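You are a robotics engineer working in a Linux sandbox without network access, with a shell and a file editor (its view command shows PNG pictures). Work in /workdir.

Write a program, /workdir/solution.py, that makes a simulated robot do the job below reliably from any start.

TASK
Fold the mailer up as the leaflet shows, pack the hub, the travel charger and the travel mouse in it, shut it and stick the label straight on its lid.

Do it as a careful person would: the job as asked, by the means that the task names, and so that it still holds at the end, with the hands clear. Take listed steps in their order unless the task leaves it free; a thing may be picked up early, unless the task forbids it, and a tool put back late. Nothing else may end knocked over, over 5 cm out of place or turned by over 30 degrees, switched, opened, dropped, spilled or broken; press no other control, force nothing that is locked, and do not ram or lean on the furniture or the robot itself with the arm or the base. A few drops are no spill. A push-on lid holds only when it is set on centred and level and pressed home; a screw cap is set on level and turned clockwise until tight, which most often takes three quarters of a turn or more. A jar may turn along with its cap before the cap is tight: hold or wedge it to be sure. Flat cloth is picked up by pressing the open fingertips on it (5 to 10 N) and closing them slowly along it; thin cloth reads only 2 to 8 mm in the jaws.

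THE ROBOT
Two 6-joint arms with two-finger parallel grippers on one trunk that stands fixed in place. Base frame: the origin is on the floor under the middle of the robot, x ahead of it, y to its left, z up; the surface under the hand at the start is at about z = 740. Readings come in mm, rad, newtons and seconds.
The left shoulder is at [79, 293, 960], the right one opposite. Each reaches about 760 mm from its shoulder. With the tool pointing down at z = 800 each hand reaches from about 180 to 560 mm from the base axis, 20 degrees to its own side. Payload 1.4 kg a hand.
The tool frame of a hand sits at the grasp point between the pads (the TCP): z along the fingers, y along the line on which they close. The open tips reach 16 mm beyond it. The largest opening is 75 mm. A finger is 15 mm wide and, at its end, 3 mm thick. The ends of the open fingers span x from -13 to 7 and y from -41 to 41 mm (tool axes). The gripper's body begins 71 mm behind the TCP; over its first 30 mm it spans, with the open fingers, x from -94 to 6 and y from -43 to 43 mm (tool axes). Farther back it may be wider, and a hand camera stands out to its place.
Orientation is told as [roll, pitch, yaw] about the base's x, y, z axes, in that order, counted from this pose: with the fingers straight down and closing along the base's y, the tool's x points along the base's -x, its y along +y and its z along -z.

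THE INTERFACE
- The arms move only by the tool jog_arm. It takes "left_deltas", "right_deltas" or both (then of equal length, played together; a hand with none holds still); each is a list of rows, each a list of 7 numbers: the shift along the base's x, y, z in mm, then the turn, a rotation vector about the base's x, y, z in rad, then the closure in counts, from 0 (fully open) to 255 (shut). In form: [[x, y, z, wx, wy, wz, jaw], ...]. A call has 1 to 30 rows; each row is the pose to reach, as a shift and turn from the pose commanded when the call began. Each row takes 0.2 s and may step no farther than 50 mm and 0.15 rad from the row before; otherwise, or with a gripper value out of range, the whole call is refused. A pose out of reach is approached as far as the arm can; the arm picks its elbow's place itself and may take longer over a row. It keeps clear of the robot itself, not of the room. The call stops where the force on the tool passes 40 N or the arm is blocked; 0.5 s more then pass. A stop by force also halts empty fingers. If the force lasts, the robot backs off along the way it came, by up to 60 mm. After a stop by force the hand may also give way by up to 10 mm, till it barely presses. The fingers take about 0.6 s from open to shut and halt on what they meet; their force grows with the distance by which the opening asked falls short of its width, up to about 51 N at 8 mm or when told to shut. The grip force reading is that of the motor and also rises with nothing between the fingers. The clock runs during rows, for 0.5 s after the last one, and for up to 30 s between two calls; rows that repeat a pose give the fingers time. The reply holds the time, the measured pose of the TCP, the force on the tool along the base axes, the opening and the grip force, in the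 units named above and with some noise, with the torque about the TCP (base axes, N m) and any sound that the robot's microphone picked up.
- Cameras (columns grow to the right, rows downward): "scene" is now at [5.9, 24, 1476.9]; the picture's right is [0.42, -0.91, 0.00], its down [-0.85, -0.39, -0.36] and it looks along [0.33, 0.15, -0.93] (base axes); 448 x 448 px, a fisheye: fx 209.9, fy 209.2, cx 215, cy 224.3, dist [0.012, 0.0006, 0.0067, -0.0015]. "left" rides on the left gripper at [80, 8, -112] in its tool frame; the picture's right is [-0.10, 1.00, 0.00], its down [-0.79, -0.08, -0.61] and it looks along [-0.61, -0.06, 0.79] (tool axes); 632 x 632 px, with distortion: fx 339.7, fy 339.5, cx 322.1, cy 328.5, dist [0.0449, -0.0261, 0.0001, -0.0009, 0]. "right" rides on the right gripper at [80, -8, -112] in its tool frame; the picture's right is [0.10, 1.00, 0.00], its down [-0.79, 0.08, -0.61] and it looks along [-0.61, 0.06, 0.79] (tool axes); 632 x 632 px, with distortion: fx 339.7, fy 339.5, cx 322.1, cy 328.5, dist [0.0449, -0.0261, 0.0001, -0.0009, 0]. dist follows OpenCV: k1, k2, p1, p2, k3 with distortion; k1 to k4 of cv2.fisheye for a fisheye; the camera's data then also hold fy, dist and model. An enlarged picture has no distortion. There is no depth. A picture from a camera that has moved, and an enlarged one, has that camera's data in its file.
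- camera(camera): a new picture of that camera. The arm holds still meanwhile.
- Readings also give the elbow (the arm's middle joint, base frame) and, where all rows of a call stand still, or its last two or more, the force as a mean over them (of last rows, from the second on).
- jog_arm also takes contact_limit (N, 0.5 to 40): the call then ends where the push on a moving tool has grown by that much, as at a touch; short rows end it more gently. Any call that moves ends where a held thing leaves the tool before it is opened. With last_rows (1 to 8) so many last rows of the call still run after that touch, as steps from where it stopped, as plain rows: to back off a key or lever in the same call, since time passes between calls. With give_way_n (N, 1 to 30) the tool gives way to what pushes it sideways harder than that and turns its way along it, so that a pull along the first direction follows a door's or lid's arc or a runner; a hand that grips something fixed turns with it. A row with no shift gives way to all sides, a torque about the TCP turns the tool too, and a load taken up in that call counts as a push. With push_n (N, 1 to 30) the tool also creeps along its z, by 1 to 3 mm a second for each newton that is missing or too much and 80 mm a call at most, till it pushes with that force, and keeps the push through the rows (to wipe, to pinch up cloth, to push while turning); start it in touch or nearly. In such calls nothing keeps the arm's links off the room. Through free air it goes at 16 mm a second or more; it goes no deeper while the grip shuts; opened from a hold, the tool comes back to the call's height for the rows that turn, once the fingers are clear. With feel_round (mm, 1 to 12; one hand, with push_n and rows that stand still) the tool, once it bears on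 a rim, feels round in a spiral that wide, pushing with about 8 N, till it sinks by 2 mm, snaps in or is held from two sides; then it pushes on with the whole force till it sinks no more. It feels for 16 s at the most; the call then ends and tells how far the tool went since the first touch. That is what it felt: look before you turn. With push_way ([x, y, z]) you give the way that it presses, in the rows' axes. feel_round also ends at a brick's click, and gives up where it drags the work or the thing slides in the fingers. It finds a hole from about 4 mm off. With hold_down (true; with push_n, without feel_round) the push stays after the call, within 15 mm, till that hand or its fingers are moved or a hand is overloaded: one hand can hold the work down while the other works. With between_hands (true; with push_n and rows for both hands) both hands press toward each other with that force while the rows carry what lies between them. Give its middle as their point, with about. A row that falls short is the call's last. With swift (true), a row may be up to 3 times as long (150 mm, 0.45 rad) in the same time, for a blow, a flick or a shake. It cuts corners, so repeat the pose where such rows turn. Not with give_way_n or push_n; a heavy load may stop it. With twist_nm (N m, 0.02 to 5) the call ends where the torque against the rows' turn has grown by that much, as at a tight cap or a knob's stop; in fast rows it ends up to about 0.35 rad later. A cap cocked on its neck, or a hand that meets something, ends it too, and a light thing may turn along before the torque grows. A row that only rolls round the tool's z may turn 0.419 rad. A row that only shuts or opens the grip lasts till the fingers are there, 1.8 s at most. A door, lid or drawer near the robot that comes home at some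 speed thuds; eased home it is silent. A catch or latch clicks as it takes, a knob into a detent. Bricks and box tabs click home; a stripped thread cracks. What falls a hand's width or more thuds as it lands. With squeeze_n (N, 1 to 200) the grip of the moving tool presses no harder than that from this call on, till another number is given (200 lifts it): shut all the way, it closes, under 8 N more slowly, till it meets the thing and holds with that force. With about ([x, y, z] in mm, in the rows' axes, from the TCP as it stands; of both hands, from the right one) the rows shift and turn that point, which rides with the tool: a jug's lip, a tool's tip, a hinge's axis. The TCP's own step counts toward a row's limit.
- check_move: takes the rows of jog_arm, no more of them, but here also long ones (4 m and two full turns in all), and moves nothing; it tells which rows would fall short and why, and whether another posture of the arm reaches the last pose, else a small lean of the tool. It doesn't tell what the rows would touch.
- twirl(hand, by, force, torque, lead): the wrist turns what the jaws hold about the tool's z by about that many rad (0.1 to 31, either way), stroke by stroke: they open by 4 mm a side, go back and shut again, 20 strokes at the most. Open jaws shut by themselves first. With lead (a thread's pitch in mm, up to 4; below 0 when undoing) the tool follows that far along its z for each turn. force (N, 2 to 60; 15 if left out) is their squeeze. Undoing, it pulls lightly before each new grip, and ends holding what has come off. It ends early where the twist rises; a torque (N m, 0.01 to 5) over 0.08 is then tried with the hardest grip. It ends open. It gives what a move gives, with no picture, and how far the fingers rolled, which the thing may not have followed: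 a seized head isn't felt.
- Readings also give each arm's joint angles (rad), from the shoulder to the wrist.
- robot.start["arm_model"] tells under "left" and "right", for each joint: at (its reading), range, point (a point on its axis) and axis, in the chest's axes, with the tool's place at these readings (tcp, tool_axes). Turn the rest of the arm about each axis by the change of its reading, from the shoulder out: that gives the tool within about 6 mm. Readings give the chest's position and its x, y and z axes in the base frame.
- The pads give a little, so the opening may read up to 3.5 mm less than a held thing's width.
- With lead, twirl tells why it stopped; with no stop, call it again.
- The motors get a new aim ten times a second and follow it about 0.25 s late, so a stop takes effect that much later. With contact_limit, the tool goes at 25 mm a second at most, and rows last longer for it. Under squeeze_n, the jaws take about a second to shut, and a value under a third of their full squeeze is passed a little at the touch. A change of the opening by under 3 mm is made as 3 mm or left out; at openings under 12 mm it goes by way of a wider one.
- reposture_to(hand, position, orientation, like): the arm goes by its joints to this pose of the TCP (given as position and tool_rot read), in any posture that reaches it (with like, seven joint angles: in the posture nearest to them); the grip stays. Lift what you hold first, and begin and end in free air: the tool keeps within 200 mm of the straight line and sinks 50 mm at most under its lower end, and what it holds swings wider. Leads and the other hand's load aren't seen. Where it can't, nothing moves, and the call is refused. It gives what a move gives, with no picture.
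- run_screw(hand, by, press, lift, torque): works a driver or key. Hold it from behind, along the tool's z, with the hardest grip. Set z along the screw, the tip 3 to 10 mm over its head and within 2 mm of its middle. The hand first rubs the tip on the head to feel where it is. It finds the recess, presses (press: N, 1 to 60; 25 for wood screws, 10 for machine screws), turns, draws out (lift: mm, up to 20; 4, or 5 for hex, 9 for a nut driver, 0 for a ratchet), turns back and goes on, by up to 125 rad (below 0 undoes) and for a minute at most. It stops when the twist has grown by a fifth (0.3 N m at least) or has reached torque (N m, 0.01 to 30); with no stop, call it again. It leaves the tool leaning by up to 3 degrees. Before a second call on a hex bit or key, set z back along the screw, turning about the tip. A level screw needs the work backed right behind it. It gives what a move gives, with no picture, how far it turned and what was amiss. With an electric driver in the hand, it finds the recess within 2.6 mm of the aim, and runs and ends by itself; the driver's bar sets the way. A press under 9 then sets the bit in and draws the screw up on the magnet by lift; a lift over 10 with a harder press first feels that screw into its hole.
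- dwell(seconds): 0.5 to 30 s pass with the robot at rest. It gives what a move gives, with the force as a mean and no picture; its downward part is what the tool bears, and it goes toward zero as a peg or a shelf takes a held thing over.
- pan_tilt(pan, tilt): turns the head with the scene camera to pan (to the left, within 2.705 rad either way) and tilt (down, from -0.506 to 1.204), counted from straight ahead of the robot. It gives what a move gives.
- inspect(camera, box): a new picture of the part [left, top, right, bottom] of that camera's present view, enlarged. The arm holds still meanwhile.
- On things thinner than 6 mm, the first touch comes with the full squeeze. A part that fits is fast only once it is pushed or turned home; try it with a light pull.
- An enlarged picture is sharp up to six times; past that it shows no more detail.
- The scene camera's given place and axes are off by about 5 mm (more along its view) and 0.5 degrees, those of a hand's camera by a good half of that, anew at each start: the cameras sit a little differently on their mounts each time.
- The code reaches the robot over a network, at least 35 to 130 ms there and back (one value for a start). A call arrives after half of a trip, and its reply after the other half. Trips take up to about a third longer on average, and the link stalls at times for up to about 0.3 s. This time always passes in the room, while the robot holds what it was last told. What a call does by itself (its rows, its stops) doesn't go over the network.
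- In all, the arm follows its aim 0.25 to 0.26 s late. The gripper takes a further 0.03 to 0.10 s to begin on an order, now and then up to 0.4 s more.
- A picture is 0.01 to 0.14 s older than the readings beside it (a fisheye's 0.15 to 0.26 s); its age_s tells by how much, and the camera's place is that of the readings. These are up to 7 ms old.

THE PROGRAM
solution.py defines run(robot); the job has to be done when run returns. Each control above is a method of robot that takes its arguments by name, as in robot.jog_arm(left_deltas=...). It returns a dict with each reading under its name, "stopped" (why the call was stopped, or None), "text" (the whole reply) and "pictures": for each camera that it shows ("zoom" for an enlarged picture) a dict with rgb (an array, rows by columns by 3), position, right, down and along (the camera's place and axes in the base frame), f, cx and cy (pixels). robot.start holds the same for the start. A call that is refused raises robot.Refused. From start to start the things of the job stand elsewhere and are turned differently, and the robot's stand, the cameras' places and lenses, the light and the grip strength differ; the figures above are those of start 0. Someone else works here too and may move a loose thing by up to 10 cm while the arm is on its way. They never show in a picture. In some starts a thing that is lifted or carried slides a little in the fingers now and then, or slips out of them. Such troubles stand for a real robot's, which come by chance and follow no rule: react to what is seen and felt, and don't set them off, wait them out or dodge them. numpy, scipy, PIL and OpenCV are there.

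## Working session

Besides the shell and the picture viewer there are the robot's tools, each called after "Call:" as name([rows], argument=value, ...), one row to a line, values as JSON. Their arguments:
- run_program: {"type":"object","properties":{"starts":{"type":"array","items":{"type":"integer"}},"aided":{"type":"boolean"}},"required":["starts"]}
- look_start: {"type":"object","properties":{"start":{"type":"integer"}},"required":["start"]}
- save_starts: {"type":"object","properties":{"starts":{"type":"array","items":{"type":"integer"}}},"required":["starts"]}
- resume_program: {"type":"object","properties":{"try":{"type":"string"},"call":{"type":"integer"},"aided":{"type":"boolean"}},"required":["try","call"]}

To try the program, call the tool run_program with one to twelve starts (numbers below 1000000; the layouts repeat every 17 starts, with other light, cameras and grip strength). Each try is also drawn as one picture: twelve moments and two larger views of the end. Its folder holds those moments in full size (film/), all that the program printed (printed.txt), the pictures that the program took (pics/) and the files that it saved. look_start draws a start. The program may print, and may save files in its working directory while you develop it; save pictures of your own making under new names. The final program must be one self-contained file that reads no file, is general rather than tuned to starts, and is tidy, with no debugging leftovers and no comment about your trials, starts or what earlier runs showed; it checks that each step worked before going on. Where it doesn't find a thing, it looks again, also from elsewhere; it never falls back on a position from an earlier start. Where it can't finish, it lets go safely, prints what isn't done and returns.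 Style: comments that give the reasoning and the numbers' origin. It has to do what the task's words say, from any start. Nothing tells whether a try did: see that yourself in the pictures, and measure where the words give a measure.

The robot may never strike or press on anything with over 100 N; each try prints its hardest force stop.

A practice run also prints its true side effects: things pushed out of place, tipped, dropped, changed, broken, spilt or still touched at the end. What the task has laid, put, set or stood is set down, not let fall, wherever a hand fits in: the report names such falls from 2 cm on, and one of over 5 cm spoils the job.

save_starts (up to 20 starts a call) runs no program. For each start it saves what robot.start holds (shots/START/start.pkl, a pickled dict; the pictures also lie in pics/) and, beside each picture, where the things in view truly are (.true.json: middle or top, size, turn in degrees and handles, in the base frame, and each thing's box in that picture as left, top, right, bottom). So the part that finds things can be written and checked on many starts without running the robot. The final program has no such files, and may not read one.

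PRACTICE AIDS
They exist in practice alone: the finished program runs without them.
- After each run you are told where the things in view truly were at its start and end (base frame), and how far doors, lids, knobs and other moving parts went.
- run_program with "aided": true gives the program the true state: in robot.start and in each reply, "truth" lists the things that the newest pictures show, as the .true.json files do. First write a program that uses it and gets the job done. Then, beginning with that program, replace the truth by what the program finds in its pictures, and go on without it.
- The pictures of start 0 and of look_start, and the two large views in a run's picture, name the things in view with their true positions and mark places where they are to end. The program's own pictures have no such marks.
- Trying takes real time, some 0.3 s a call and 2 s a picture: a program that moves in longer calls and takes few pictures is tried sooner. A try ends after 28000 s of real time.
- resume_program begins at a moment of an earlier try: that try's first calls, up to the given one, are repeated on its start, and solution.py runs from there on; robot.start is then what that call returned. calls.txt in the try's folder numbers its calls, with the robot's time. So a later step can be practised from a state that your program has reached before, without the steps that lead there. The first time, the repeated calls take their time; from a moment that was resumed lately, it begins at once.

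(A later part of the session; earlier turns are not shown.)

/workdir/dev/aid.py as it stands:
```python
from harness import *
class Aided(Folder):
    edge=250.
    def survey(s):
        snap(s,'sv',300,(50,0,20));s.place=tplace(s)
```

```bash
cd /workdir && cat src/a_base.py src/b_card.py src/c_arm.py
```

```text
"""Fold a roll-end mailer, pack three things in it, shut it and label it.

Lengths are mm. Angles are degrees, except joint angles and rotation vectors (rad).
"""
import cv2
import numpy as np
from numpy.lib.stride_tricks import sliding_window_view
from scipy.ndimage import map_coordinates
from scipy.optimize import least_squares
from scipy.spatial.transform import Rotation

TABLE_Z = 740.0
LEFT, RIGHT = 1, -1                 # a side is the sign of y on that side
SIDES = (LEFT, RIGHT)
UP = np.array([0.0, 0.0, 1.0])


class Stuck(Exception):
    """A step did not work, nor did trying it again."""


# ---------------------------------------------------------------- geometry

def turn(vector):
    return cv2.Rodrigues(np.asarray(vector, float))[0]


def turn_vector(matrix):
    return Rotation.from_matrix(matrix).as_rotvec()


def about(axis, degrees):
    return turn(np.radians(degrees) * np.asarray(axis, float))


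def pose(place, axes=np.eye(3)):
    out = np.eye(4)
    out[:3, :3], out[:3, 3] = axes, place
    return out


def invert(frame):
    return pose(-frame[:3, :3].T @ frame[:3, 3], frame[:3, :3].T)


def carry(frame, points):
    return np.asarray(points, float) @ frame[:3, :3].T + frame[:3, 3]


def nudge(six):
    return pose(six[:3], turn(six[3:6]))


def blend(a, b, share):
    swing = turn_vector(b[:3, :3] @ a[:3, :3].T)
    return pose(a[:3, 3] + share * (b[:3, 3] - a[:3, 3]), turn(share * swing) @ a[:3, :3])


def apart(a, b):
    """Distance (mm) and angle (rad) between two poses."""
    cosine = (np.sum(a[:3, :3] * b[:3, :3]) - 1) / 2
    return np.linalg.norm(a[:3, 3] - b[:3, 3]), np.arccos(np.clip(cosine, -1, 1))


def on_table(x, y, heading):
    return pose([x, y, TABLE_Z], about(UP, heading))


def unit(vector):
    vector = np.asarray(vector, float)
    return vector / (np.linalg.norm(vector, axis=-1, keepdims=True) + 1e-12)


def cos(degrees):
    return np.cos(np.radians(degrees))


def sin(degrees):
    return np.sin(np.radians(degrees))


def bearing(vector):
    return np.degrees(np.arctan2(vector[1], vector[0]))


def wrap(degrees, period=360):
    return (degrees + period / 2) % period - period / 2


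# ---------------------------------------------------------------- pictures

class Picture:
    """A camera's picture with its lens, and the pose that the camera is believed to have had."""

    def __init__(self, data, frame=None):
        self.data, self.rgb = data, data["rgb"]
        axes = Rotation.from_matrix(np.c_[data["right"], data["down"], data["along"]])
        self.told = pose(data["position"], axes.as_matrix())
        self.frame = self.told if frame is None else frame

    def pixels(self, points, frame=None):
        data = self.data
        x, y, z = np.moveaxis(carry(invert(self.frame if frame is None else frame), points), -1, 0)
        k = data.get("dist")
        if data.get("model") == "fisheye":
            r = np.hypot(x, y) + 1e-9
            t = np.arctan2(r, z)
            scale = (t + k[0] * t ** 3 + k[1] * t ** 5 + k[2] * t ** 7 + k[3] * t ** 9) / r
            a, b = x * scale, y * scale
        else:
            a, b = x / np.maximum(z, 1e-3), y / np.maximum(z, 1e-3)
            if k is not None:
                r2 = np.minimum(a * a + b * b, 2.2)     # the polynomial holds only up to the corners
                scale = 1 + k[0] * r2 + k[1] * r2 ** 2 + k[4] * r2 ** 3
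                a, b = (a * scale + 2 * k[2] * a * b + k[3] * (r2 + 2 * a * a),
                        b * scale + k[2] * (r2 + 2 * b * b) + 2 * k[3] * a * b)
        # cx and cy count from a pixel's corner, array indices from its middle.
        return np.stack([data["cx"] - 0.5 + data["f"] * a,
                         data["cy"] - 0.5 + data.get("fy", data["f"]) * b], -1)

    def logs(self, blur=0.8):
        """Logarithms of red, green and blue: their differences don't depend on light or shade."""
        return np.log(cv2.GaussianBlur(self.rgb.astype(np.float32), (0, 0), blur) + 2)

    def sample(self, image, points):
        """The values of an image of this picture's size at a grid of points in the room."""
        at = self.pixels(points).astype(np.float32)
        return cv2.remap(image, at[..., 0], at[..., 1], cv2.INTER_LINEAR, borderValue=(np.nan,) * 3)


# ---------------------------------------------------------------- the mailer
# Its frame lies on the table under the middle of its floor: x toward the lid, y to the left, z up.
# The measures are those of the blank, taken from pictures of it straightened to the table's plane.

CARD = 2.8                          # thickness; the creases turn about its middle
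FLOOR_X, FLOOR_Y = 56.5, 103.2      # from the middle to the creases of the walls
WALL = 57.0                         # from a wall's crease to its top
LID, TUCK = 110.0, 50.4
EAR_Y, WING_Y = 100.0, 92.0         # creases of the ears and of the lid's wings
RIM, INNER = 7.0, 55.0              # top strip and inner leaf of a double side wall

# The left half of the blank's outline, from the tuck flap round to the thumb notch.
OUTLINE = np.array([
    (273.9, 0), (273.9, 67), (271, 77), (263.5, 84.4), (253.5, 87.3), (224, 87.3), (223, 92), (217, 92),
    (200, 140), (163, 140), (145.8, 130.3), (130.1, 118.4), (119.8, 105.3), (115.5, 92), (113.5, 92),
    (113, 100), (111.6, 101), (109.8, 127), (95.8, 152.3), (63, 152.3), (58.2, 149), (58.1, 160),
    (54.2, 160), (51.1, 222.2), (-51.1, 222.2), (-54.2, 160), (-58.1, 160), (-58.2, 149), (-63, 152.3),
    (-95.8, 152.3), (-109.8, 127), (-111.6, 101), (-113.4, 100), (-113.4, 11), (-105.5, 8), (-102, 0)])
OUTLINE = np.r_[OUTLINE, OUTLINE[-2:0:-1] * [1, -1]]


def rectangle(x0, x1, y0, y1):
    return [(x0, y0), (x1, y0), (x1, y1), (x0, y1)]


def list_panels():
    """{panel: (the panel it hangs on, a point of its crease, the way it lies from there, its corners)}."""
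    top, lid, rim = FLOOR_X + WALL, FLOOR_X + WALL + LID, FLOOR_Y + WALL
    tuck = [(273.9, 67), (271, 77), (263.5, 84.4), (253.5, 87.3), (lid, 87.3)]
    panels = {
        "floor": (None, (0, 0), (1, 0), rectangle(-FLOOR_X, FLOOR_X, -FLOOR_Y, FLOOR_Y)),
        "front": ("floor", (-FLOOR_X, 0), (-1, 0), rectangle(-top, -FLOOR_X, -EAR_Y, EAR_Y)),
        "back": ("floor", (FLOOR_X, 0), (1, 0), rectangle(FLOOR_X, top, -EAR_Y, EAR_Y)),
        "lid": ("back", (top, 0), (1, 0), rectangle(top, lid, -WING_Y, WING_Y)),
        "tuck": ("lid", (lid, 0), (1, 0), [(x, -y) for x, y in tuck[::-1]] + tuck)}
    ear = np.array([(58.2, EAR_Y), (111.6, EAR_Y), (109.8, 127), (95.8, 152.3), (63, 152.3), (58.2, 149)])
    wing = [(115.5, WING_Y), (217, WING_Y), (200, 140), (163, 140), (145.8, 130.3), (130.1, 118.4), (119.8, 105.3)]
    for side in SIDES:
        for name, parent, y, corners in [
                ("front ear", "front", EAR_Y, ear[::-1] * [-1, 1]),
                ("back ear", "back", EAR_Y, ear),
                ("wing", "lid", WING_Y, wing),
                ("outer", "floor", FLOOR_Y, rectangle(-58.1, 58.1, FLOOR_Y, rim)),
                ("rim", ("outer", side), rim, rectangle(-54.2, 54.2, rim, rim + RIM)),
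                ("inner", ("rim", side), rim + RIM, [(-54, rim + RIM), (54, rim + RIM), (51.1, 222.2), (-51.1, 222.2)])]:
            panels[name, side] = (parent, (0, side * y), (0, side), np.array(corners)[::side] * [1, side])
    return {name: (parent, np.r_[point, CARD / 2], np.r_[way, 0], np.array(corners, float))
            for name, (parent, point, way, corners) in panels.items()}


PANELS = list_panels()


def panel_frames(box, folds):
    """For each panel the pose that takes its points in the flat blank to where the folds put them."""
    frames = {None: box}
    for name, (parent, point, way, _) in PANELS.items():
        bend = about([way[1], -way[0], 0], folds.get(name, 0.0))
        frames[name] = frames[parent] @ pose(point - bend @ point, bend)
    del frames[None]
    return frames


def edge_points(corners, spacing, shortest=10.0):
    """Points along the edges of an anticlockwise polygon, and the outward normal at each."""
    points, normals = [], []
    for a, b in zip(corners, np.roll(corners, -1, 0)):
        length, way = np.linalg.norm(b - a), unit(b - a)
        if length >= shortest:
            for t in np.linspace(2.5, length - 2.5, max(2, int(length / spacing))):
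                points.append([*(a + way * t), 0])
                normals.append([way[1], -way[0], 0])
    return np.array(points), np.array(normals)


# ---------------------------------------------------------------- the arms

JOINTS = [0, 1, 3, 4, 5, 6]         # the third of the seven readings is no joint
STRAIGHT_DOWN = np.diag([-1.0, 1.0, -1.0])
TIP = pose([0, 0, 16])              # poses of a hand are those of the point between its fingers' ends
FULL_OPENING = 75.0
# Joint angles with the hand high up and outside the head camera's view of the table.
PARKED = np.array([-0.55, -0.05, 1.75, 1.40, 1.57, -0.5])
# N m for each rad that a joint lags behind its command, from pressing on the table.
STIFFNESS = np.array([300.0, 280.0, 250.0, 22.0, 15.0, 10.0])

# An arm's errors: the pose of its foot (6 numbers), the zero of each joint (6), the seat of its
# camera (6) and the sag of each joint (6, rad per N m). USUAL and SPREAD are what is expected.
FOOT, ZERO, SEAT, SAG = (slice(i, i + 6) for i in range(0, 24, 6))
USUAL = np.r_[np.zeros(18), 0, 0.001, 0.0003, 0.007, 0.007, 0]
SPREAD = np.r_[15, 15, 10, 0.02, 0.02, 1e-6, 0.02, 0.02, 0.02, 0.06, 0.06, 0.06,
               3, 3, 4, 0.006, 0.006, 0.006, 1e-6, 0.0005, 0.0007, 0.002, 0.002, 1e-6]
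PLAY = np.array([1.5, 0.5, 0.25, 0.3, 0.55, 0.4]) / 1000    # half the backlash of each gear
LINK_KG = np.array([1.47, 0.98, 0.47, 0.4, 0.6])            # rough; the sag is fitted against them


def hand(yaw=0.0, lean=0.0, toward=0.0):
    """Axes of a hand whose camera looks along yaw, leant so that its fingers point toward a bearing."""
    return about([sin(toward), -cos(toward), 0], lean) @ about(UP, yaw) @ STRAIGHT_DOWN


class Arm:
    def __init__(self, start, side):
        self.side, self.name = side, "left" if side == LEFT else "right"
        model = start["arm_model"][self.name]
        chest = pose(start["chest position"], np.transpose(start["chest axes"]))
        self.zero = np.array(model["at"])[JOINTS]
        self.low, self.high = np.array(model["range"])[JOINTS].T + [[0.02], [-0.02]]
        self.points = carry(chest, np.array(model["point"])[JOINTS])
        self.axes = unit(np.array(model["axis"])[JOINTS] @ chest[:3, :3].T)
        self.tool = chest @ pose(model["tcp"], Rotation.from_matrix(np.transpose(model["tool_axes"])).as_matrix())
        self.errors = USUAL.copy()
        self.sightings = []
        self.finger_ends = []
        self.opening = FULL_OPENING
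        self.read(start)
        self.mount = invert(self.reading) @ Picture(start["pictures"][self.name]).told
        self.goal = self.joints.copy()      # where the joints are meant to be ...
        self.push = np.zeros(3)             # ... the force meant for the fingertips there ...
        self.command = self.reading         # ... and the pose of the TCP that was asked for that
        self.trim = np.zeros(3)             # added to each command, for what the tool rests off it
        self.slack = np.zeros(6)            # how far each link trails its motor within the backlash

    def read(self, reply):
        turned = Rotation.from_euler("xyz", reply[self.name + "_tool_rot"]).as_matrix()
        self.reading = pose(reply[self.name + "_position"], turned @ STRAIGHT_DOWN)
        self.gap = reply[self.name + "_opening"]
        self.force = np.array(reply.get(self.name + "_mean force", reply[self.name + "_ft_force"]))
        # The pose is read more finely than the joints are, so the joints are worked out from it.
        coarse = np.array(reply[self.name + "_joint angles"])[JOINTS]
        self.joints = self.solve(self.reading, coarse, lambda q: self.chain(q)[0], limited=False)[0]

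    def chain(self, joints):
        """The TCP's pose as it would be read, and a point on and the direction of each joint's axis."""
        axes, place = np.eye(3), np.zeros(3)
        points, ways = np.empty((6, 3)), np.empty((6, 3))
        for i in range(6):
            points[i], ways[i] = axes @ self.points[i] + place, axes @ self.axes[i]
            axes = axes @ turn(self.axes[i] * (joints[i] - self.zero[i]))
            place = points[i] - axes @ self.points[i]
        return pose(place, axes) @ self.tool, points, ways

    def weight(self, joints):
        """The torque of the arm's own weight on each joint."""
        tool, points, ways = self.chain(joints)
        middles = np.r_[(points[1:4] + points[2:5]) / 2, points[5:], [carry(tool, [-44, 0, -90])]]
        mass = np.cumsum(LINK_KG[::-1])[::-1, None]
        lever = np.cumsum((middles * LINK_KG[:, None])[::-1], 0)[::-1] - mass * points[1:]
        return np.r_[0, 0.00981 * (lever[:, 0] * ways[1:, 1] - lever[:, 1] * ways[1:, 0])]

    def tip_at(self, joints, errors=None):
        """Where the fingertips truly are when the joints read so."""
        errors = self.errors if errors is None else errors
        foot = pose(self.points[0]) @ nudge(errors[FOOT]) @ pose(-self.points[0])
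        return foot @ self.chain(joints + errors[ZERO] + errors[SAG] * self.weight(joints))[0] @ TIP

    def camera_seat(self, errors=None):
        return invert(TIP) @ self.mount @ nudge((self.errors if errors is None else errors)[SEAT])

    @property
    def tip(self):
        return self.tip_at(self.joints - self.slack)

    @property
    def aim(self):
        return self.tip_at(self.goal)

    def solve(self, target, joints, forward=None, limited=True):
        """Joint angles near the given ones for a pose, and by how much (mm) they miss it."""
        forward = forward or self.tip_at
        for _ in range(40):
            now = forward(joints)
            # A turn is weighed by the 200 mm from the wrist to the fingers.
            miss = np.r_[target[:3, 3] - now[:3, 3], 200 * turn_vector(target[:3, :3] @ now[:3, :3].T)]
            if miss @ miss < 0.002:
                break
            tool, points, ways = self.chain(joints)
            slopes = np.c_[np.cross(ways, tool[:3, 3] - points), 200 * ways]
            step = np.linalg.solve(slopes @ slopes.T + 25 * np.eye(6), slopes @ miss)
            joints = joints + step * min(1, 0.4 / (abs(step).max() + 1e-9))
            if limited:
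                joints = np.clip(joints, self.low, self.high)
        return joints, np.linalg.norm(miss)

    def posture(self, target):
        """Joint angles for a pose with the elbow up and the wrist unflipped, or None if out of reach."""
        way = target[:2, 3] - self.points[0, :2]
        seed = np.array([-self.side * np.arctan2(way[1], way[0]), 0.6, 1.6, 0.8, 1.57, 0.0])
        joints, miss = self.solve(target, seed)
        return joints if miss < 1 else None

    def asked(self, joints, push):
        """The pose to command so that the soft joints press with that force where they are stopped."""
        tool, points, ways = self.chain(joints)
        torques = np.cross(ways, (tool @ TIP)[:3, 3] - points) @ push / 1000
        return pose(self.trim) @ self.chain(np.clip(joints + torques / STIFFNESS, self.low, self.high))[0]

    # A plan is a list of steps (joints, push, opening), one for each 0.2 s.

    def along(self, poses, speed=100.0, push=(0, 0, 0), opening=None):
        """Plan straight lines through the poses at a speed (mm/s); push and opening may be one for each."""
        pushes = np.broadcast_to(np.asarray(push, float), (len(poses), 3))
        openings = np.broadcast_to(self.opening if opening is None else opening, len(poses))
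        plan, joints, last = [], self.goal, (self.aim, self.push, self.opening)
        for now in zip(poses, pushes, openings):
            far, wide = apart(last[0], now[0])
            # A push grows by 3 N a step at most, so that it doesn't come as a blow.
            count = int(np.ceil(max(max(far, 200 * wide) / (0.2 * speed), np.linalg.norm(now[1] - last[1]) / 3, 1)))
            for share in np.arange(1, count + 1) / count:
                joints, miss = self.solve(blend(last[0], now[0], share), joints)
                if miss > 6:
                    raise Stuck(f"the {self.name} hand can't reach {np.round(now[0][:3, 3])}")
                plan.append((joints, last[1] + share * (now[1] - last[1]), last[2] + share * (now[2] - last[2])))
            last = now
        return plan

    def swing(self, joints, opening=None):
        """Plan a move through free air by the joints."""
        count = int(np.ceil(abs(joints - self.goal).max() / 0.12)) + 1
        opening = self.opening if opening is None else opening
        return [(self.goal + (joints - self.goal) * i / count, np.zeros(3), opening) for i in range(1, count + 1)]


class Rig:
    """The robot, with the errors of its arms and cameras taken out."""

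    def __init__(self, robot):
        self.robot = robot
        self.arms = {side: Arm(robot.start, side) for side in SIDES}
        self.reply = robot.start
        self.head = None                # the head camera's whole picture; the head then stays put

    def note(self, reply):
        self.reply = reply
        for arm in self.arms.values():
            arm.read(reply)
        return reply

    def anchor(self, arm):
        """Command the pose that the arm is in: rows count from the command, so it has to be known."""
        turned = Rotation.from_matrix(arm.reading[:3, :3] @ STRAIGHT_DOWN).as_euler("xyz")
        arm.command, arm.goal, arm.push = arm.reading, arm.joints.copy(), np.zeros(3)
        try:
            self.note(self.robot.reposture_to(hand=arm.name, position=arm.command[:3, 3].tolist(),
                                              orientation=turned.tolist(),
                                              like=self.reply[arm.name + "_joint angles"]))
        except self.robot.Refused:
            pass                        # the reading is within a millimetre or two of the command

    def play(self, plans, **options):
        """Run the plans {arm: plan} together. Returns what was heard meanwhile."""
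        count = max(len(plan) for plan in plans.values())
        steps = {arm: [(arm.command, arm.opening)] for arm in plans}
        for i in range(count):
            ends = {arm: plan[min(i, len(plan) - 1)] for arm, plan in plans.items()}
            asked = {arm: arm.asked(*end[:2]) for arm, end in ends.items()}
            # A row may step 50 mm and 0.15 rad.
            parts = int(max(max(np.divide(apart(steps[arm][-1][0], asked[arm]), (48, 0.145))) for arm in plans)) + 1
            for arm, (joints, push, opening) in ends.items():
                last = steps[arm][-1][0]
                steps[arm] += [(blend(last, asked[arm], (k + 1) / parts), opening) for k in range(parts)]
                arm.slack = np.clip(arm.slack + joints - arm.goal, -PLAY, PLAY)
                arm.goal, arm.push, arm.opening = joints, push, opening
        heard = ""
        for first in range(1, len(next(iter(steps.values()))), 30):
            rows = {}
            for arm in plans:
                part = steps[arm][first:first + 30]
                rows[arm.name + "_deltas"] = [
                    [*(to[:3, 3] - arm.command[:3, 3]).tolist(),
                     *turn_vector(to[:3, :3] @ arm.command[:3, :3].T).tolist(),
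                     float(np.clip(255 * (1 - opening / FULL_OPENING), 0, 255))] for to, opening in part]
                arm.command = part[-1][0]
            reply = self.note(self.robot.jog_arm(**rows, **options))
            heard += reply["text"]
            if reply["stopped"] or "out of reach" in reply["text"]:
                for arm in plans:
                    self.anchor(arm)
                raise Stuck(f"a move ended early: {reply['stopped'] or 'out of reach'}")
        return heard

    def move(self, arm, poses, speed=100.0, push=(0, 0, 0), opening=None, **options):
        return self.play({arm: arm.along(poses, speed, push, opening)}, **options)

    def settle(self, *arms):
        """In free air, take out what the hands have come to rest off their aims."""
        for _ in range(2):
            off = {arm: arm.aim[:3, 3] - arm.tip[:3, 3] for arm in arms}
            arms = [arm for arm in arms if np.linalg.norm(off[arm]) > 1.2]
            for arm in arms:
                arm.trim = np.clip(arm.trim + 0.8 * off[arm], -12, 12)
            if arms:
                self.play({arm: arm.along([arm.aim]) * 2 for arm in arms})

    def rest(self, seconds=0.5):
        self.note(self.robot.dwell(seconds=seconds))

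    def aim_head(self, pan=0.0, tilt=1.1):
        self.note(self.robot.pan_tilt(pan=pan, tilt=tilt))
        self.rest()
        self.head = Picture(self.robot.camera(camera="scene")["pictures"]["scene"])

    def look(self, points):
        """An enlarged picture from the head that takes in the points."""
        at = self.head.pixels(points)
        size = self.head.rgb.shape[0]
        half = min(max(np.ptp(at, axis=0).max() / 2 + 2, 20), size / 2)
        middle = np.clip((at.min(0) + at.max(0)) / 2, half, size - half)
        box = [int(v) for v in np.r_[middle - half, middle + half].round()]
        return Picture(self.robot.inspect(camera="scene", box=box)["pictures"]["zoom"], self.head.frame)

    def look_from(self, arm):
        data = self.robot.camera(camera=arm.name)["pictures"][arm.name]
        return Picture(data, arm.tip @ arm.camera_seat())
```

```bash
cd /workdir && cat src/d_blank.py src/e_job.py src/f_fold.py solution.py
```

```text
# ---------------------------------------------------------------- the flat blank as a gauge
# The blank's outline is large, flat and known, so a picture of it tells where the camera was.

CELL = 4.0                          # the table is mapped in cells of this size, over the arms' reach
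MAP_X, MAP_Y = np.arange(120, 800, CELL), np.arange(-680, 600, CELL)
# Logarithms of red/blue and red/green of the brown card, over those of the grey table.
CARD_TINT = np.array([0.52, 0.20])
# The corner of each open fingertip that is topmost in the hand camera's picture.
FINGER_ENDS = np.array([[5.5, -39.7, -0.3], [5.5, 39.7, -0.3]])


def grid(xs, ys, z):
    x, y = np.meshgrid(xs, ys, indexing="ij")
    return np.stack([x, y, np.full(x.shape, z)], -1)


def tints(logs):
    return np.stack([logs[..., 0] - logs[..., 2], logs[..., 0] - logs[..., 1]], -1)


def spot_blank(picture):
    """(x, y, heading) of the blank to a cell and a few degrees, and how much of it was seen."""
    tint = tints(picture.sample(picture.logs(), grid(MAP_X, MAP_Y, TABLE_Z)))
    middle = tint[(MAP_X > 320) & (MAP_X < 680)][:, abs(MAP_Y + 50) < 450].reshape(-1, 2)
    tint -= np.nanpercentile(middle, 35, axis=0)
    card = (np.linalg.norm((tint - CARD_TINT) / [0.28, 0.10], axis=-1) < 1).astype(np.float32)
    reach = int(310 / CELL)
    card = cv2.copyMakeBorder(card, reach, reach, reach, reach, cv2.BORDER_CONSTANT)
    best = (0.0, None)
    for heading in range(-180, 180, 3):
        corners = OUTLINE @ about(UP, heading)[:2, :2].T / CELL + reach
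        shape = cv2.fillPoly(np.zeros((2 * reach + 1,) * 2, np.float32), [corners[:, ::-1].round().astype(np.int32)], 1)
        # Card just outside the outline counts against a place.
        score = cv2.matchTemplate(card, (2 * shape - cv2.dilate(shape, np.ones((9, 9)))) / shape.sum(), cv2.TM_CCORR)
        i, j = np.unravel_index(score.argmax(), score.shape)
        if score[i, j] > best[0]:
            best = (score[i, j], np.array([MAP_X[i], MAP_Y[j], heading]))
    return best[1], best[0]


def find_outline(picture, logs, camera, reach):
    """Outline points of the blank, the pixels within reach where brown turns to grey, and the normals."""
    points, normals = edge_points(OUTLINE, 6.0)
    # Of a cut edge that faces the camera it is the lower rim that borders on the table.
    points[:, 2] = np.where(np.sum((camera[:3, 3] - points) * normals, 1) > 0, 0, CARD)
    at = picture.pixels(points, camera)
    along = picture.pixels(points + np.cross(UP, normals), camera) - at
    across = unit(np.c_[-along[:, 1], along[:, 0]])
    steps = np.arange(-reach - 4, reach + 4.1, 0.5)
    lines = np.moveaxis(at[:, None] + across[:, None] * steps[:, None], -1, 0)[::-1]
    brown = map_coordinates(logs[..., 0] - logs[..., 2], lines, order=1, cval=np.nan)
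    light = map_coordinates(logs[..., 1], lines, order=1)
    kernel = -np.arange(-8, 9) * np.exp(-np.arange(-8, 9) ** 2 / 12.5)
    drop = np.nan_to_num(sliding_window_view(brown, 17, 1) @ (kernel / kernel[:8].sum()))
    drop[light[:, 16:] < light[:, :-16] - 0.35] = 0         # that is the edge of a dark finger
    rows, top = np.arange(len(at)), drop.argmax(1).clip(1, drop.shape[1] - 2)
    before, peak, after = (drop[rows, top + k] for k in (-1, 0, 1))
    fine = 0.5 * (before - after) / (before - 2 * peak + after - 1e-9)
    good = (peak > 0.15) & (abs(fine) <= 0.6) & (before > 0) & (after > 0)
    # In the logarithms a blurred edge lies 0.3 pixels inside the card.
    found = at + across * (steps[top + 8] + fine / 2 + 0.3)[:, None]
    return points[good], found[good], across[good]


def fit_outline(picture, camera_for, spread, reaches):
    """Fit the numbers that camera_for turns into the camera's pose in the blank's frame.

    Returns them with the covariance of that pose, or None if the outline wasn't found."""
    logs, spread = picture.logs(), np.asarray(spread, float)
    numbers = np.zeros(len(spread))
    for reach in reaches:
        points, found, across = find_outline(picture, logs, camera_for(numbers), reach)
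        if len(points) < 70:                                # of some 250
            return None

        def misses(camera):
            return np.sum((picture.pixels(points, camera) - found) * across, 1)
        numbers = least_squares(lambda x: np.r_[misses(camera_for(x)), x / spread * reach ** 2 / 200], numbers,
                                loss="cauchy", f_scale=reach / 5, x_scale=spread, ftol=1e-4).x
    camera = camera_for(numbers)
    if np.median(abs(misses(camera))) > 0.6:
        return None
    slopes = np.array([(misses(camera @ nudge(step)) - misses(camera)) / 1e-4 for step in 1e-4 * np.eye(6)])
    return numbers, np.linalg.inv(slopes @ slopes.T) * 0.5 ** 2


def finger_end(picture, near):
    """The pixel at the top of the dark fingertip near the given one; None against a dark ground."""
    zoom, half = 4, 16
    left, top = int(near[0]) - half, int(near[1]) - half
    patch = picture.rgb[top:top + 2 * half + 8, left:left + 2 * half].mean(-1)
    patch = cv2.resize(patch, None, fx=zoom, fy=zoom, interpolation=cv2.INTER_CUBIC)
    dark, light = np.percentile(patch[-8 * zoom:], 10), np.percentile(patch, 60)
    if light < 1.6 * dark:
        return None
    _, blobs, stats, _ = cv2.connectedComponentsWithStats((patch < (dark + light) / 2).astype(np.uint8))
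    finger = 1 + stats[1:, cv2.CC_STAT_AREA].argmax()
    row = stats[finger, cv2.CC_STAT_TOP]
    columns = np.nonzero(blobs[row:row + 3 * zoom] == finger)[1]
    return np.array([left + (columns.mean() + 0.5) / zoom, top + row / zoom]) - 0.5 if row else None


def sight_blank(arm, picture, blank):
    """Learn about an arm's errors from its camera's picture of the blank, which lies at a known pose."""
    ends = [finger_end(picture, near) for near in picture.pixels(FINGER_ENDS, arm.camera_seat())]
    if all(end is not None for end in ends):
        arm.finger_ends.append(ends)
    guess = invert(blank) @ picture.frame
    # At first the camera may be off by 8 degrees, which is 48 pixels.
    reaches = (50, 40, 30, 20, 10, 5, 3, 3) if len(arm.sightings) < 3 else (20, 10, 5, 3, 3)
    fit = fit_outline(picture, lambda x: guess @ nudge(x), [10, 10, 10, 0.08, 0.08, 0.08], reaches)
    if fit is None:
        return False
    # The model of the arm is itself good to 0.3 mm and a thousandth of a rad.
    weights = np.linalg.cholesky(np.linalg.inv(fit[1] + np.diag([0.3] * 3 + [0.001] * 3) ** 2)).T
    arm.sightings.append((arm.joints - arm.slack, invert(blank @ guess @ nudge(fit[0])), weights))

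    def misses(errors):
        seat, out = arm.camera_seat(errors), [(errors - USUAL) / SPREAD]
        for joints, into_camera, weight in arm.sightings:
            off = into_camera @ arm.tip_at(joints, errors) @ seat
            out.append(weight @ np.r_[off[:3, 3], off[2, 1], off[0, 2], off[1, 0]])
        if arm.finger_ends:
            out.append((picture.pixels(FINGER_ENDS, seat) - np.median(arm.finger_ends, 0)).ravel() / 0.3)
        return np.concatenate(out)
    arm.errors = least_squares(misses, arm.errors, loss="soft_l1", f_scale=2, x_scale=SPREAD, ftol=1e-3).x
    return True


# ---------------------------------------------------------------- the job

# (yaw, lean, toward) of the right hand for its pictures of the blank; the left one mirrors them.
# They span the postures in which the hands then work.
GAUGE_VIEWS = [(20, 10, 40), (-45, 20, 40), (-20, 35, 90), (45, 40, 80), (95, 30, 100), (135, 15, 60),
               (80, 30, 10), (10, 35, 0)]


def mirrored(side, yaw, lean=0.0, toward=0.0):
    """Axes given for the right hand, for the hand of either side."""
    return hand(-side * yaw, lean, -side * toward)


class Bench(Rig):
    """Finding the blank and gauging the arms by it."""

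    def __init__(self, robot):
        super().__init__(robot)
        self.place = None               # x, y and heading of the mailer

    @property
    def box(self):
        return on_table(*self.place)

    def park(self, *arms):
        self.play({arm: arm.swing(PARKED, FULL_OPENING) for arm in arms})

    def overview(self):
        return self.look(grid(MAP_X[[15, -1]], MAP_Y[[15, -5]], TABLE_Z).reshape(-1, 3))

    def look_at_blank(self):
        return self.look(carry(self.box, np.c_[OUTLINE * 1.1, np.zeros(len(OUTLINE))]))

    def gauge_head(self):
        """Find the blank, and correct the head camera's height and tilt so that it lies flat on the table."""
        self.place, seen = spot_blank(self.overview())
        if seen < 0.6:
            return False
        picture = self.look_at_blank()

        def head(x):
            return pose(picture.told[:3, 3] + x[3] * UP, turn([x[4], x[5], 0]) @ picture.told[:3, :3])
        fit = fit_outline(picture, lambda x: invert(on_table(*(self.place + x[:3]))) @ head(x),
                          [20, 20, 5, 8, 0.01, 0.01], (14, 8, 4, 3, 3))
        if fit is not None:
            self.place, self.head.frame = self.place + fit[0][:3], head(fit[0])
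        return fit is not None

    def find_blank(self):
        """Measure where the flat blank lies now, and return how far that is from where it was."""
        before = self.place
        for anew in (False, True, True):
            if anew:
                place, seen = spot_blank(self.overview())
                self.place = place if seen > 0.4 else before
            picture = self.look_at_blank()
            fit = fit_outline(picture, lambda x: invert(on_table(*(self.place + x))) @ picture.frame,
                              [30, 30, 10], (20, 12, 6, 3, 3))
            if fit is not None:
                self.place = self.place + fit[0]
                return np.hypot(np.linalg.norm(self.place[:2] - before[:2]), 3 * wrap(self.place[2] - before[2]))
        raise Stuck("the blank can't be found")

    def gauge_arm(self, arm, views):
        """Show the blank to a hand's camera from several sides."""
        middle = carry(self.box, [50, 0, 0])
        for view in views:
            axes = mirrored(arm.side, *view)
            # The fingers leave the picture free around 20 degrees off the tool's axis.
            sight = axes @ [-sin(20), 0, cos(20)]
            place = middle - 320 * sight - axes @ arm.camera_seat()[:3, 3]
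            place = np.clip(place, [230, -300, TABLE_Z + 130], [520, 300, TABLE_Z + 220])
            home = np.r_[arm.points[0, :2] + [250, -arm.side * 150], place[2]]
            for share in (0, 0.25, 0.5, 0.75):
                joints = arm.posture(pose(place + share * (home - place), axes))
                if joints is not None:
                    plan = arm.swing(joints, FULL_OPENING)
                    self.play({arm: plan + plan[-1:] * 3})
                    sight_blank(arm, self.look_from(arm), self.box)
                    break



def folded(panel, point, folds):
    """Where the folds put a point of the flat blank, in the mailer's frame."""
    return carry(panel_frames(np.eye(4), folds)[panel], point)


# Where a fingertip may press to drag the blank: on small panels far from its middle.
DRAG_POINTS = np.array([(x, side * y, CARD) for side in SIDES for x, y in [
    (30, 185), (-30, 185), (30, 130), (-30, 130), (-85, 122), (-85, 40), (0, 60), (85, 122), (180, 110), (245, 55),
    (170, 30)]])


class Folder(Bench):
    def spot(self, place, axes, point=(0, 0, 0)):
        """The pose of a hand that has a point of its own at a place; place and axes in the mailer's frame."""
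        return self.box @ pose(np.asarray(place, float) - axes @ point, axes)

    def hop(self, targets, height=70.0):
        """Bring hands {arm: (pose, opening)} to poses by way of a height over the table."""
        plans = {}
        for arm, (target, opening) in targets.items():
            ends = [pose([0, 0, max(0, TABLE_Z + height - end[2, 3])]) @ end for end in (arm.aim, target)]
            plans[arm] = arm.along([*ends, target], 180, opening=[arm.opening, opening, opening])
        self.play(plans)
        self.settle(*targets)

    def hold(self, arm, place, axes, force=16.0, height=70.0):
        target = self.spot([*place, CARD], axes)
        self.hop({arm: (pose(6 * UP) @ target, 0)}, height)
        self.move(arm, [target, target], 30, [(0, 0, 0), -force * UP])

    def unhold(self, *arms):
        self.play({arm: arm.along([arm.tip, pose(30 * UP) @ arm.tip], 80) for arm in arms})

    def drag(self, goal, points):
        """Drag the blank to a place under two fingertips."""
        tracks = np.array([carry(on_table(*place), points) for place in np.linspace(self.place, goal, 6)])
        ways = {}
        for arm in self.arms.values():
            axes = mirrored(arm.side, 30, 20, 50)
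            for i in np.argsort(-(arm.side * tracks[..., 1]).min(0)):
                way = [pose(point, axes) for point in tracks[:, i]]
                if tracks[:, i, 0].min() > self.edge + 12 and all(arm.posture(way[k]) is not None for k in (0, 3, 5)):
                    ways[arm] = way
                    break
        self.hop({arm: (pose(6 * UP) @ way[0], 0) for arm, way in ways.items()})
        self.play({arm: arm.along(way[:1] * 2, 30, [(0, 0, 0), -7 * UP]) for arm, way in ways.items()})
        self.play({arm: arm.along(way[1:], 80, 4 * unit(np.diff(way, axis=0)[:, :3, 3]) - 7 * UP) for arm, way in ways.items()})
        state(self, "dragged", *ways)
        self.unhold(*ways)

    def slide(self, goal, points=DRAG_POINTS):
        for _ in range(8):
            step = np.r_[goal[:2] - self.place[:2], wrap(goal[2] - self.place[2])]
            if np.linalg.norm(step * [1, 1, 3]) < 14:
                return
            self.drag(self.place + step / np.ceil(abs(step[2]) / 50 + 1e-6), points)
            self.survey()

    def deflection(self, arm, way):
        """How far a hand is pressed off its aim, along a direction of the mailer."""
        return (arm.tip - arm.aim)[:3, 3] @ self.box[:3, :3] @ way

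    def nip(self, arm, panel, end, yaw, folds):
        """Bend a flat panel up to the folds by the friction of a pad on its cut end, and let it drop."""
        way, gap, bite, narrow = PANELS[panel][2], 5.0, 13.0, 36.0
        axes = hand(yaw, 7, bearing(-way))
        pad = np.array([0, np.sign(axes[:, 1] @ way) / 2, 0])
        wide = narrow + 2 * (gap + bite)
        foot = self.spot(np.r_[end, 0] + gap * way, axes, wide * pad)
        self.hop({arm: (pose(7 * UP) @ foot, wide)})
        self.move(arm, [pose(-3 * UP) @ foot], 25)
        level = arm.tip[2, 3] - foot[2, 3]
        self.move(arm, [pose(level * UP) @ foot] * 5, opening=np.linspace(wide, narrow, 5))
        state(self, f"bite {level:.1f}", arm)
        tilt, path = sum(folds.values()), []
        for share in np.linspace(0, 1, 7)[1:]:
            bent = {name: share * angle for name, angle in folds.items()}
            path.append(self.spot(folded(panel, np.r_[end, 0] - bite * way, bent) + (level + 3) * UP,
                                  hand(yaw, 7 - share * (tilt - 9), bearing(-way)), narrow * pad))
        for part in (path[:2], path[2:4], path[4:]):
            self.move(arm, part, 70)
            state(self, "lift", arm)
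        self.rest(3)
        state(self, "held", arm)
        self.move(arm, [arm.aim] * 3, opening=[wide] * 3)
        state(self, "dropped")

    def sweep(self, arm, flap, end, yaw, force):
        """Push a flap whose end is off the table over to its stop, and keep it there till the crease has set."""
        _, crease, way, _ = PANELS[flap]
        end, pad = np.r_[end, 0], np.array([0, np.sign(hand(yaw)[:, 1] @ way) / 2, 0])
        axes = hand(yaw, 18, bearing(-way))
        path, openings, pushes = [self.spot(end + 4 * way + 2 * UP, axes, 50 * pad)], [50], [np.zeros(3)]
        self.move(arm, [self.spot(end + 6 * way + 30 * UP, axes, 60 * pad), path[0]], opening=[60, 50])
        for angle in (14, 30, 45, 60, 75, 90, 105, 120, 132, 142):
            edge, face = folded(flap, [end, end - 14 * way], {flap: angle})
            openings.append(np.interp(angle, [14, 75], [50, 22]))
            path.append(self.spot(edge + np.interp(angle, [14, 60], [10, 14]) * axes[:, 2] if angle < 72 else face,
                                  axes, openings[-1] * pad))
            pushes.append(force * (UP * cos(max(angle, 70)) - way * sin(max(angle, 70))))
        for part in (slice(1, 4), slice(4, 7), slice(7, None)):
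            self.move(arm, path[part], 60, pushes[part], openings[part])
            state(self, "sweep", arm)
        self.rest(7)
        snap(self, "over")
        self.move(arm, [self.spot(folded(flap, end - 10 * way - 6 * UP, {flap: angle}), axes, opening * pad)
                        for angle, opening in [(120, 30), (95, 40), (70, 45)]], opening=[30, 40, 45])
        self.move(arm, [arm.aim @ pose([0, 0, -30])])
        state(self, "free")
import sys;sys.path.insert(0,'/workdir/dev')
from aid import *
@safe
def run(robot):
    j,fresh=begin(robot,Aided);L,R=j.arms[LEFT],j.arms[RIGHT]
    L.trim=np.zeros(3);R.trim=np.zeros(3)
    j.play({a:a.swing(a.posture(pose([400,a.side*130,850],mirrored(a.side,0,20,70)))) for a in (L,R)})
    j.drag(np.array([375,30,0.]),DRAG_POINTS)
    j.hop({R:(j.spot([-100,-120,90],hand(90,0,0)),30)});j.survey()
    j.hold(L,(15,62),hand(0,42,-90),20);j.survey();ck(j,'held')
    j.nip(R,'front',(-113.4,-65),90,dict(front=40));ck(j,'nipped')
    if ang(j,'front wall')>8:
        j.sweep(R,'front',(-113.4,-65),90,4);j.survey();ck(j,'front')
```

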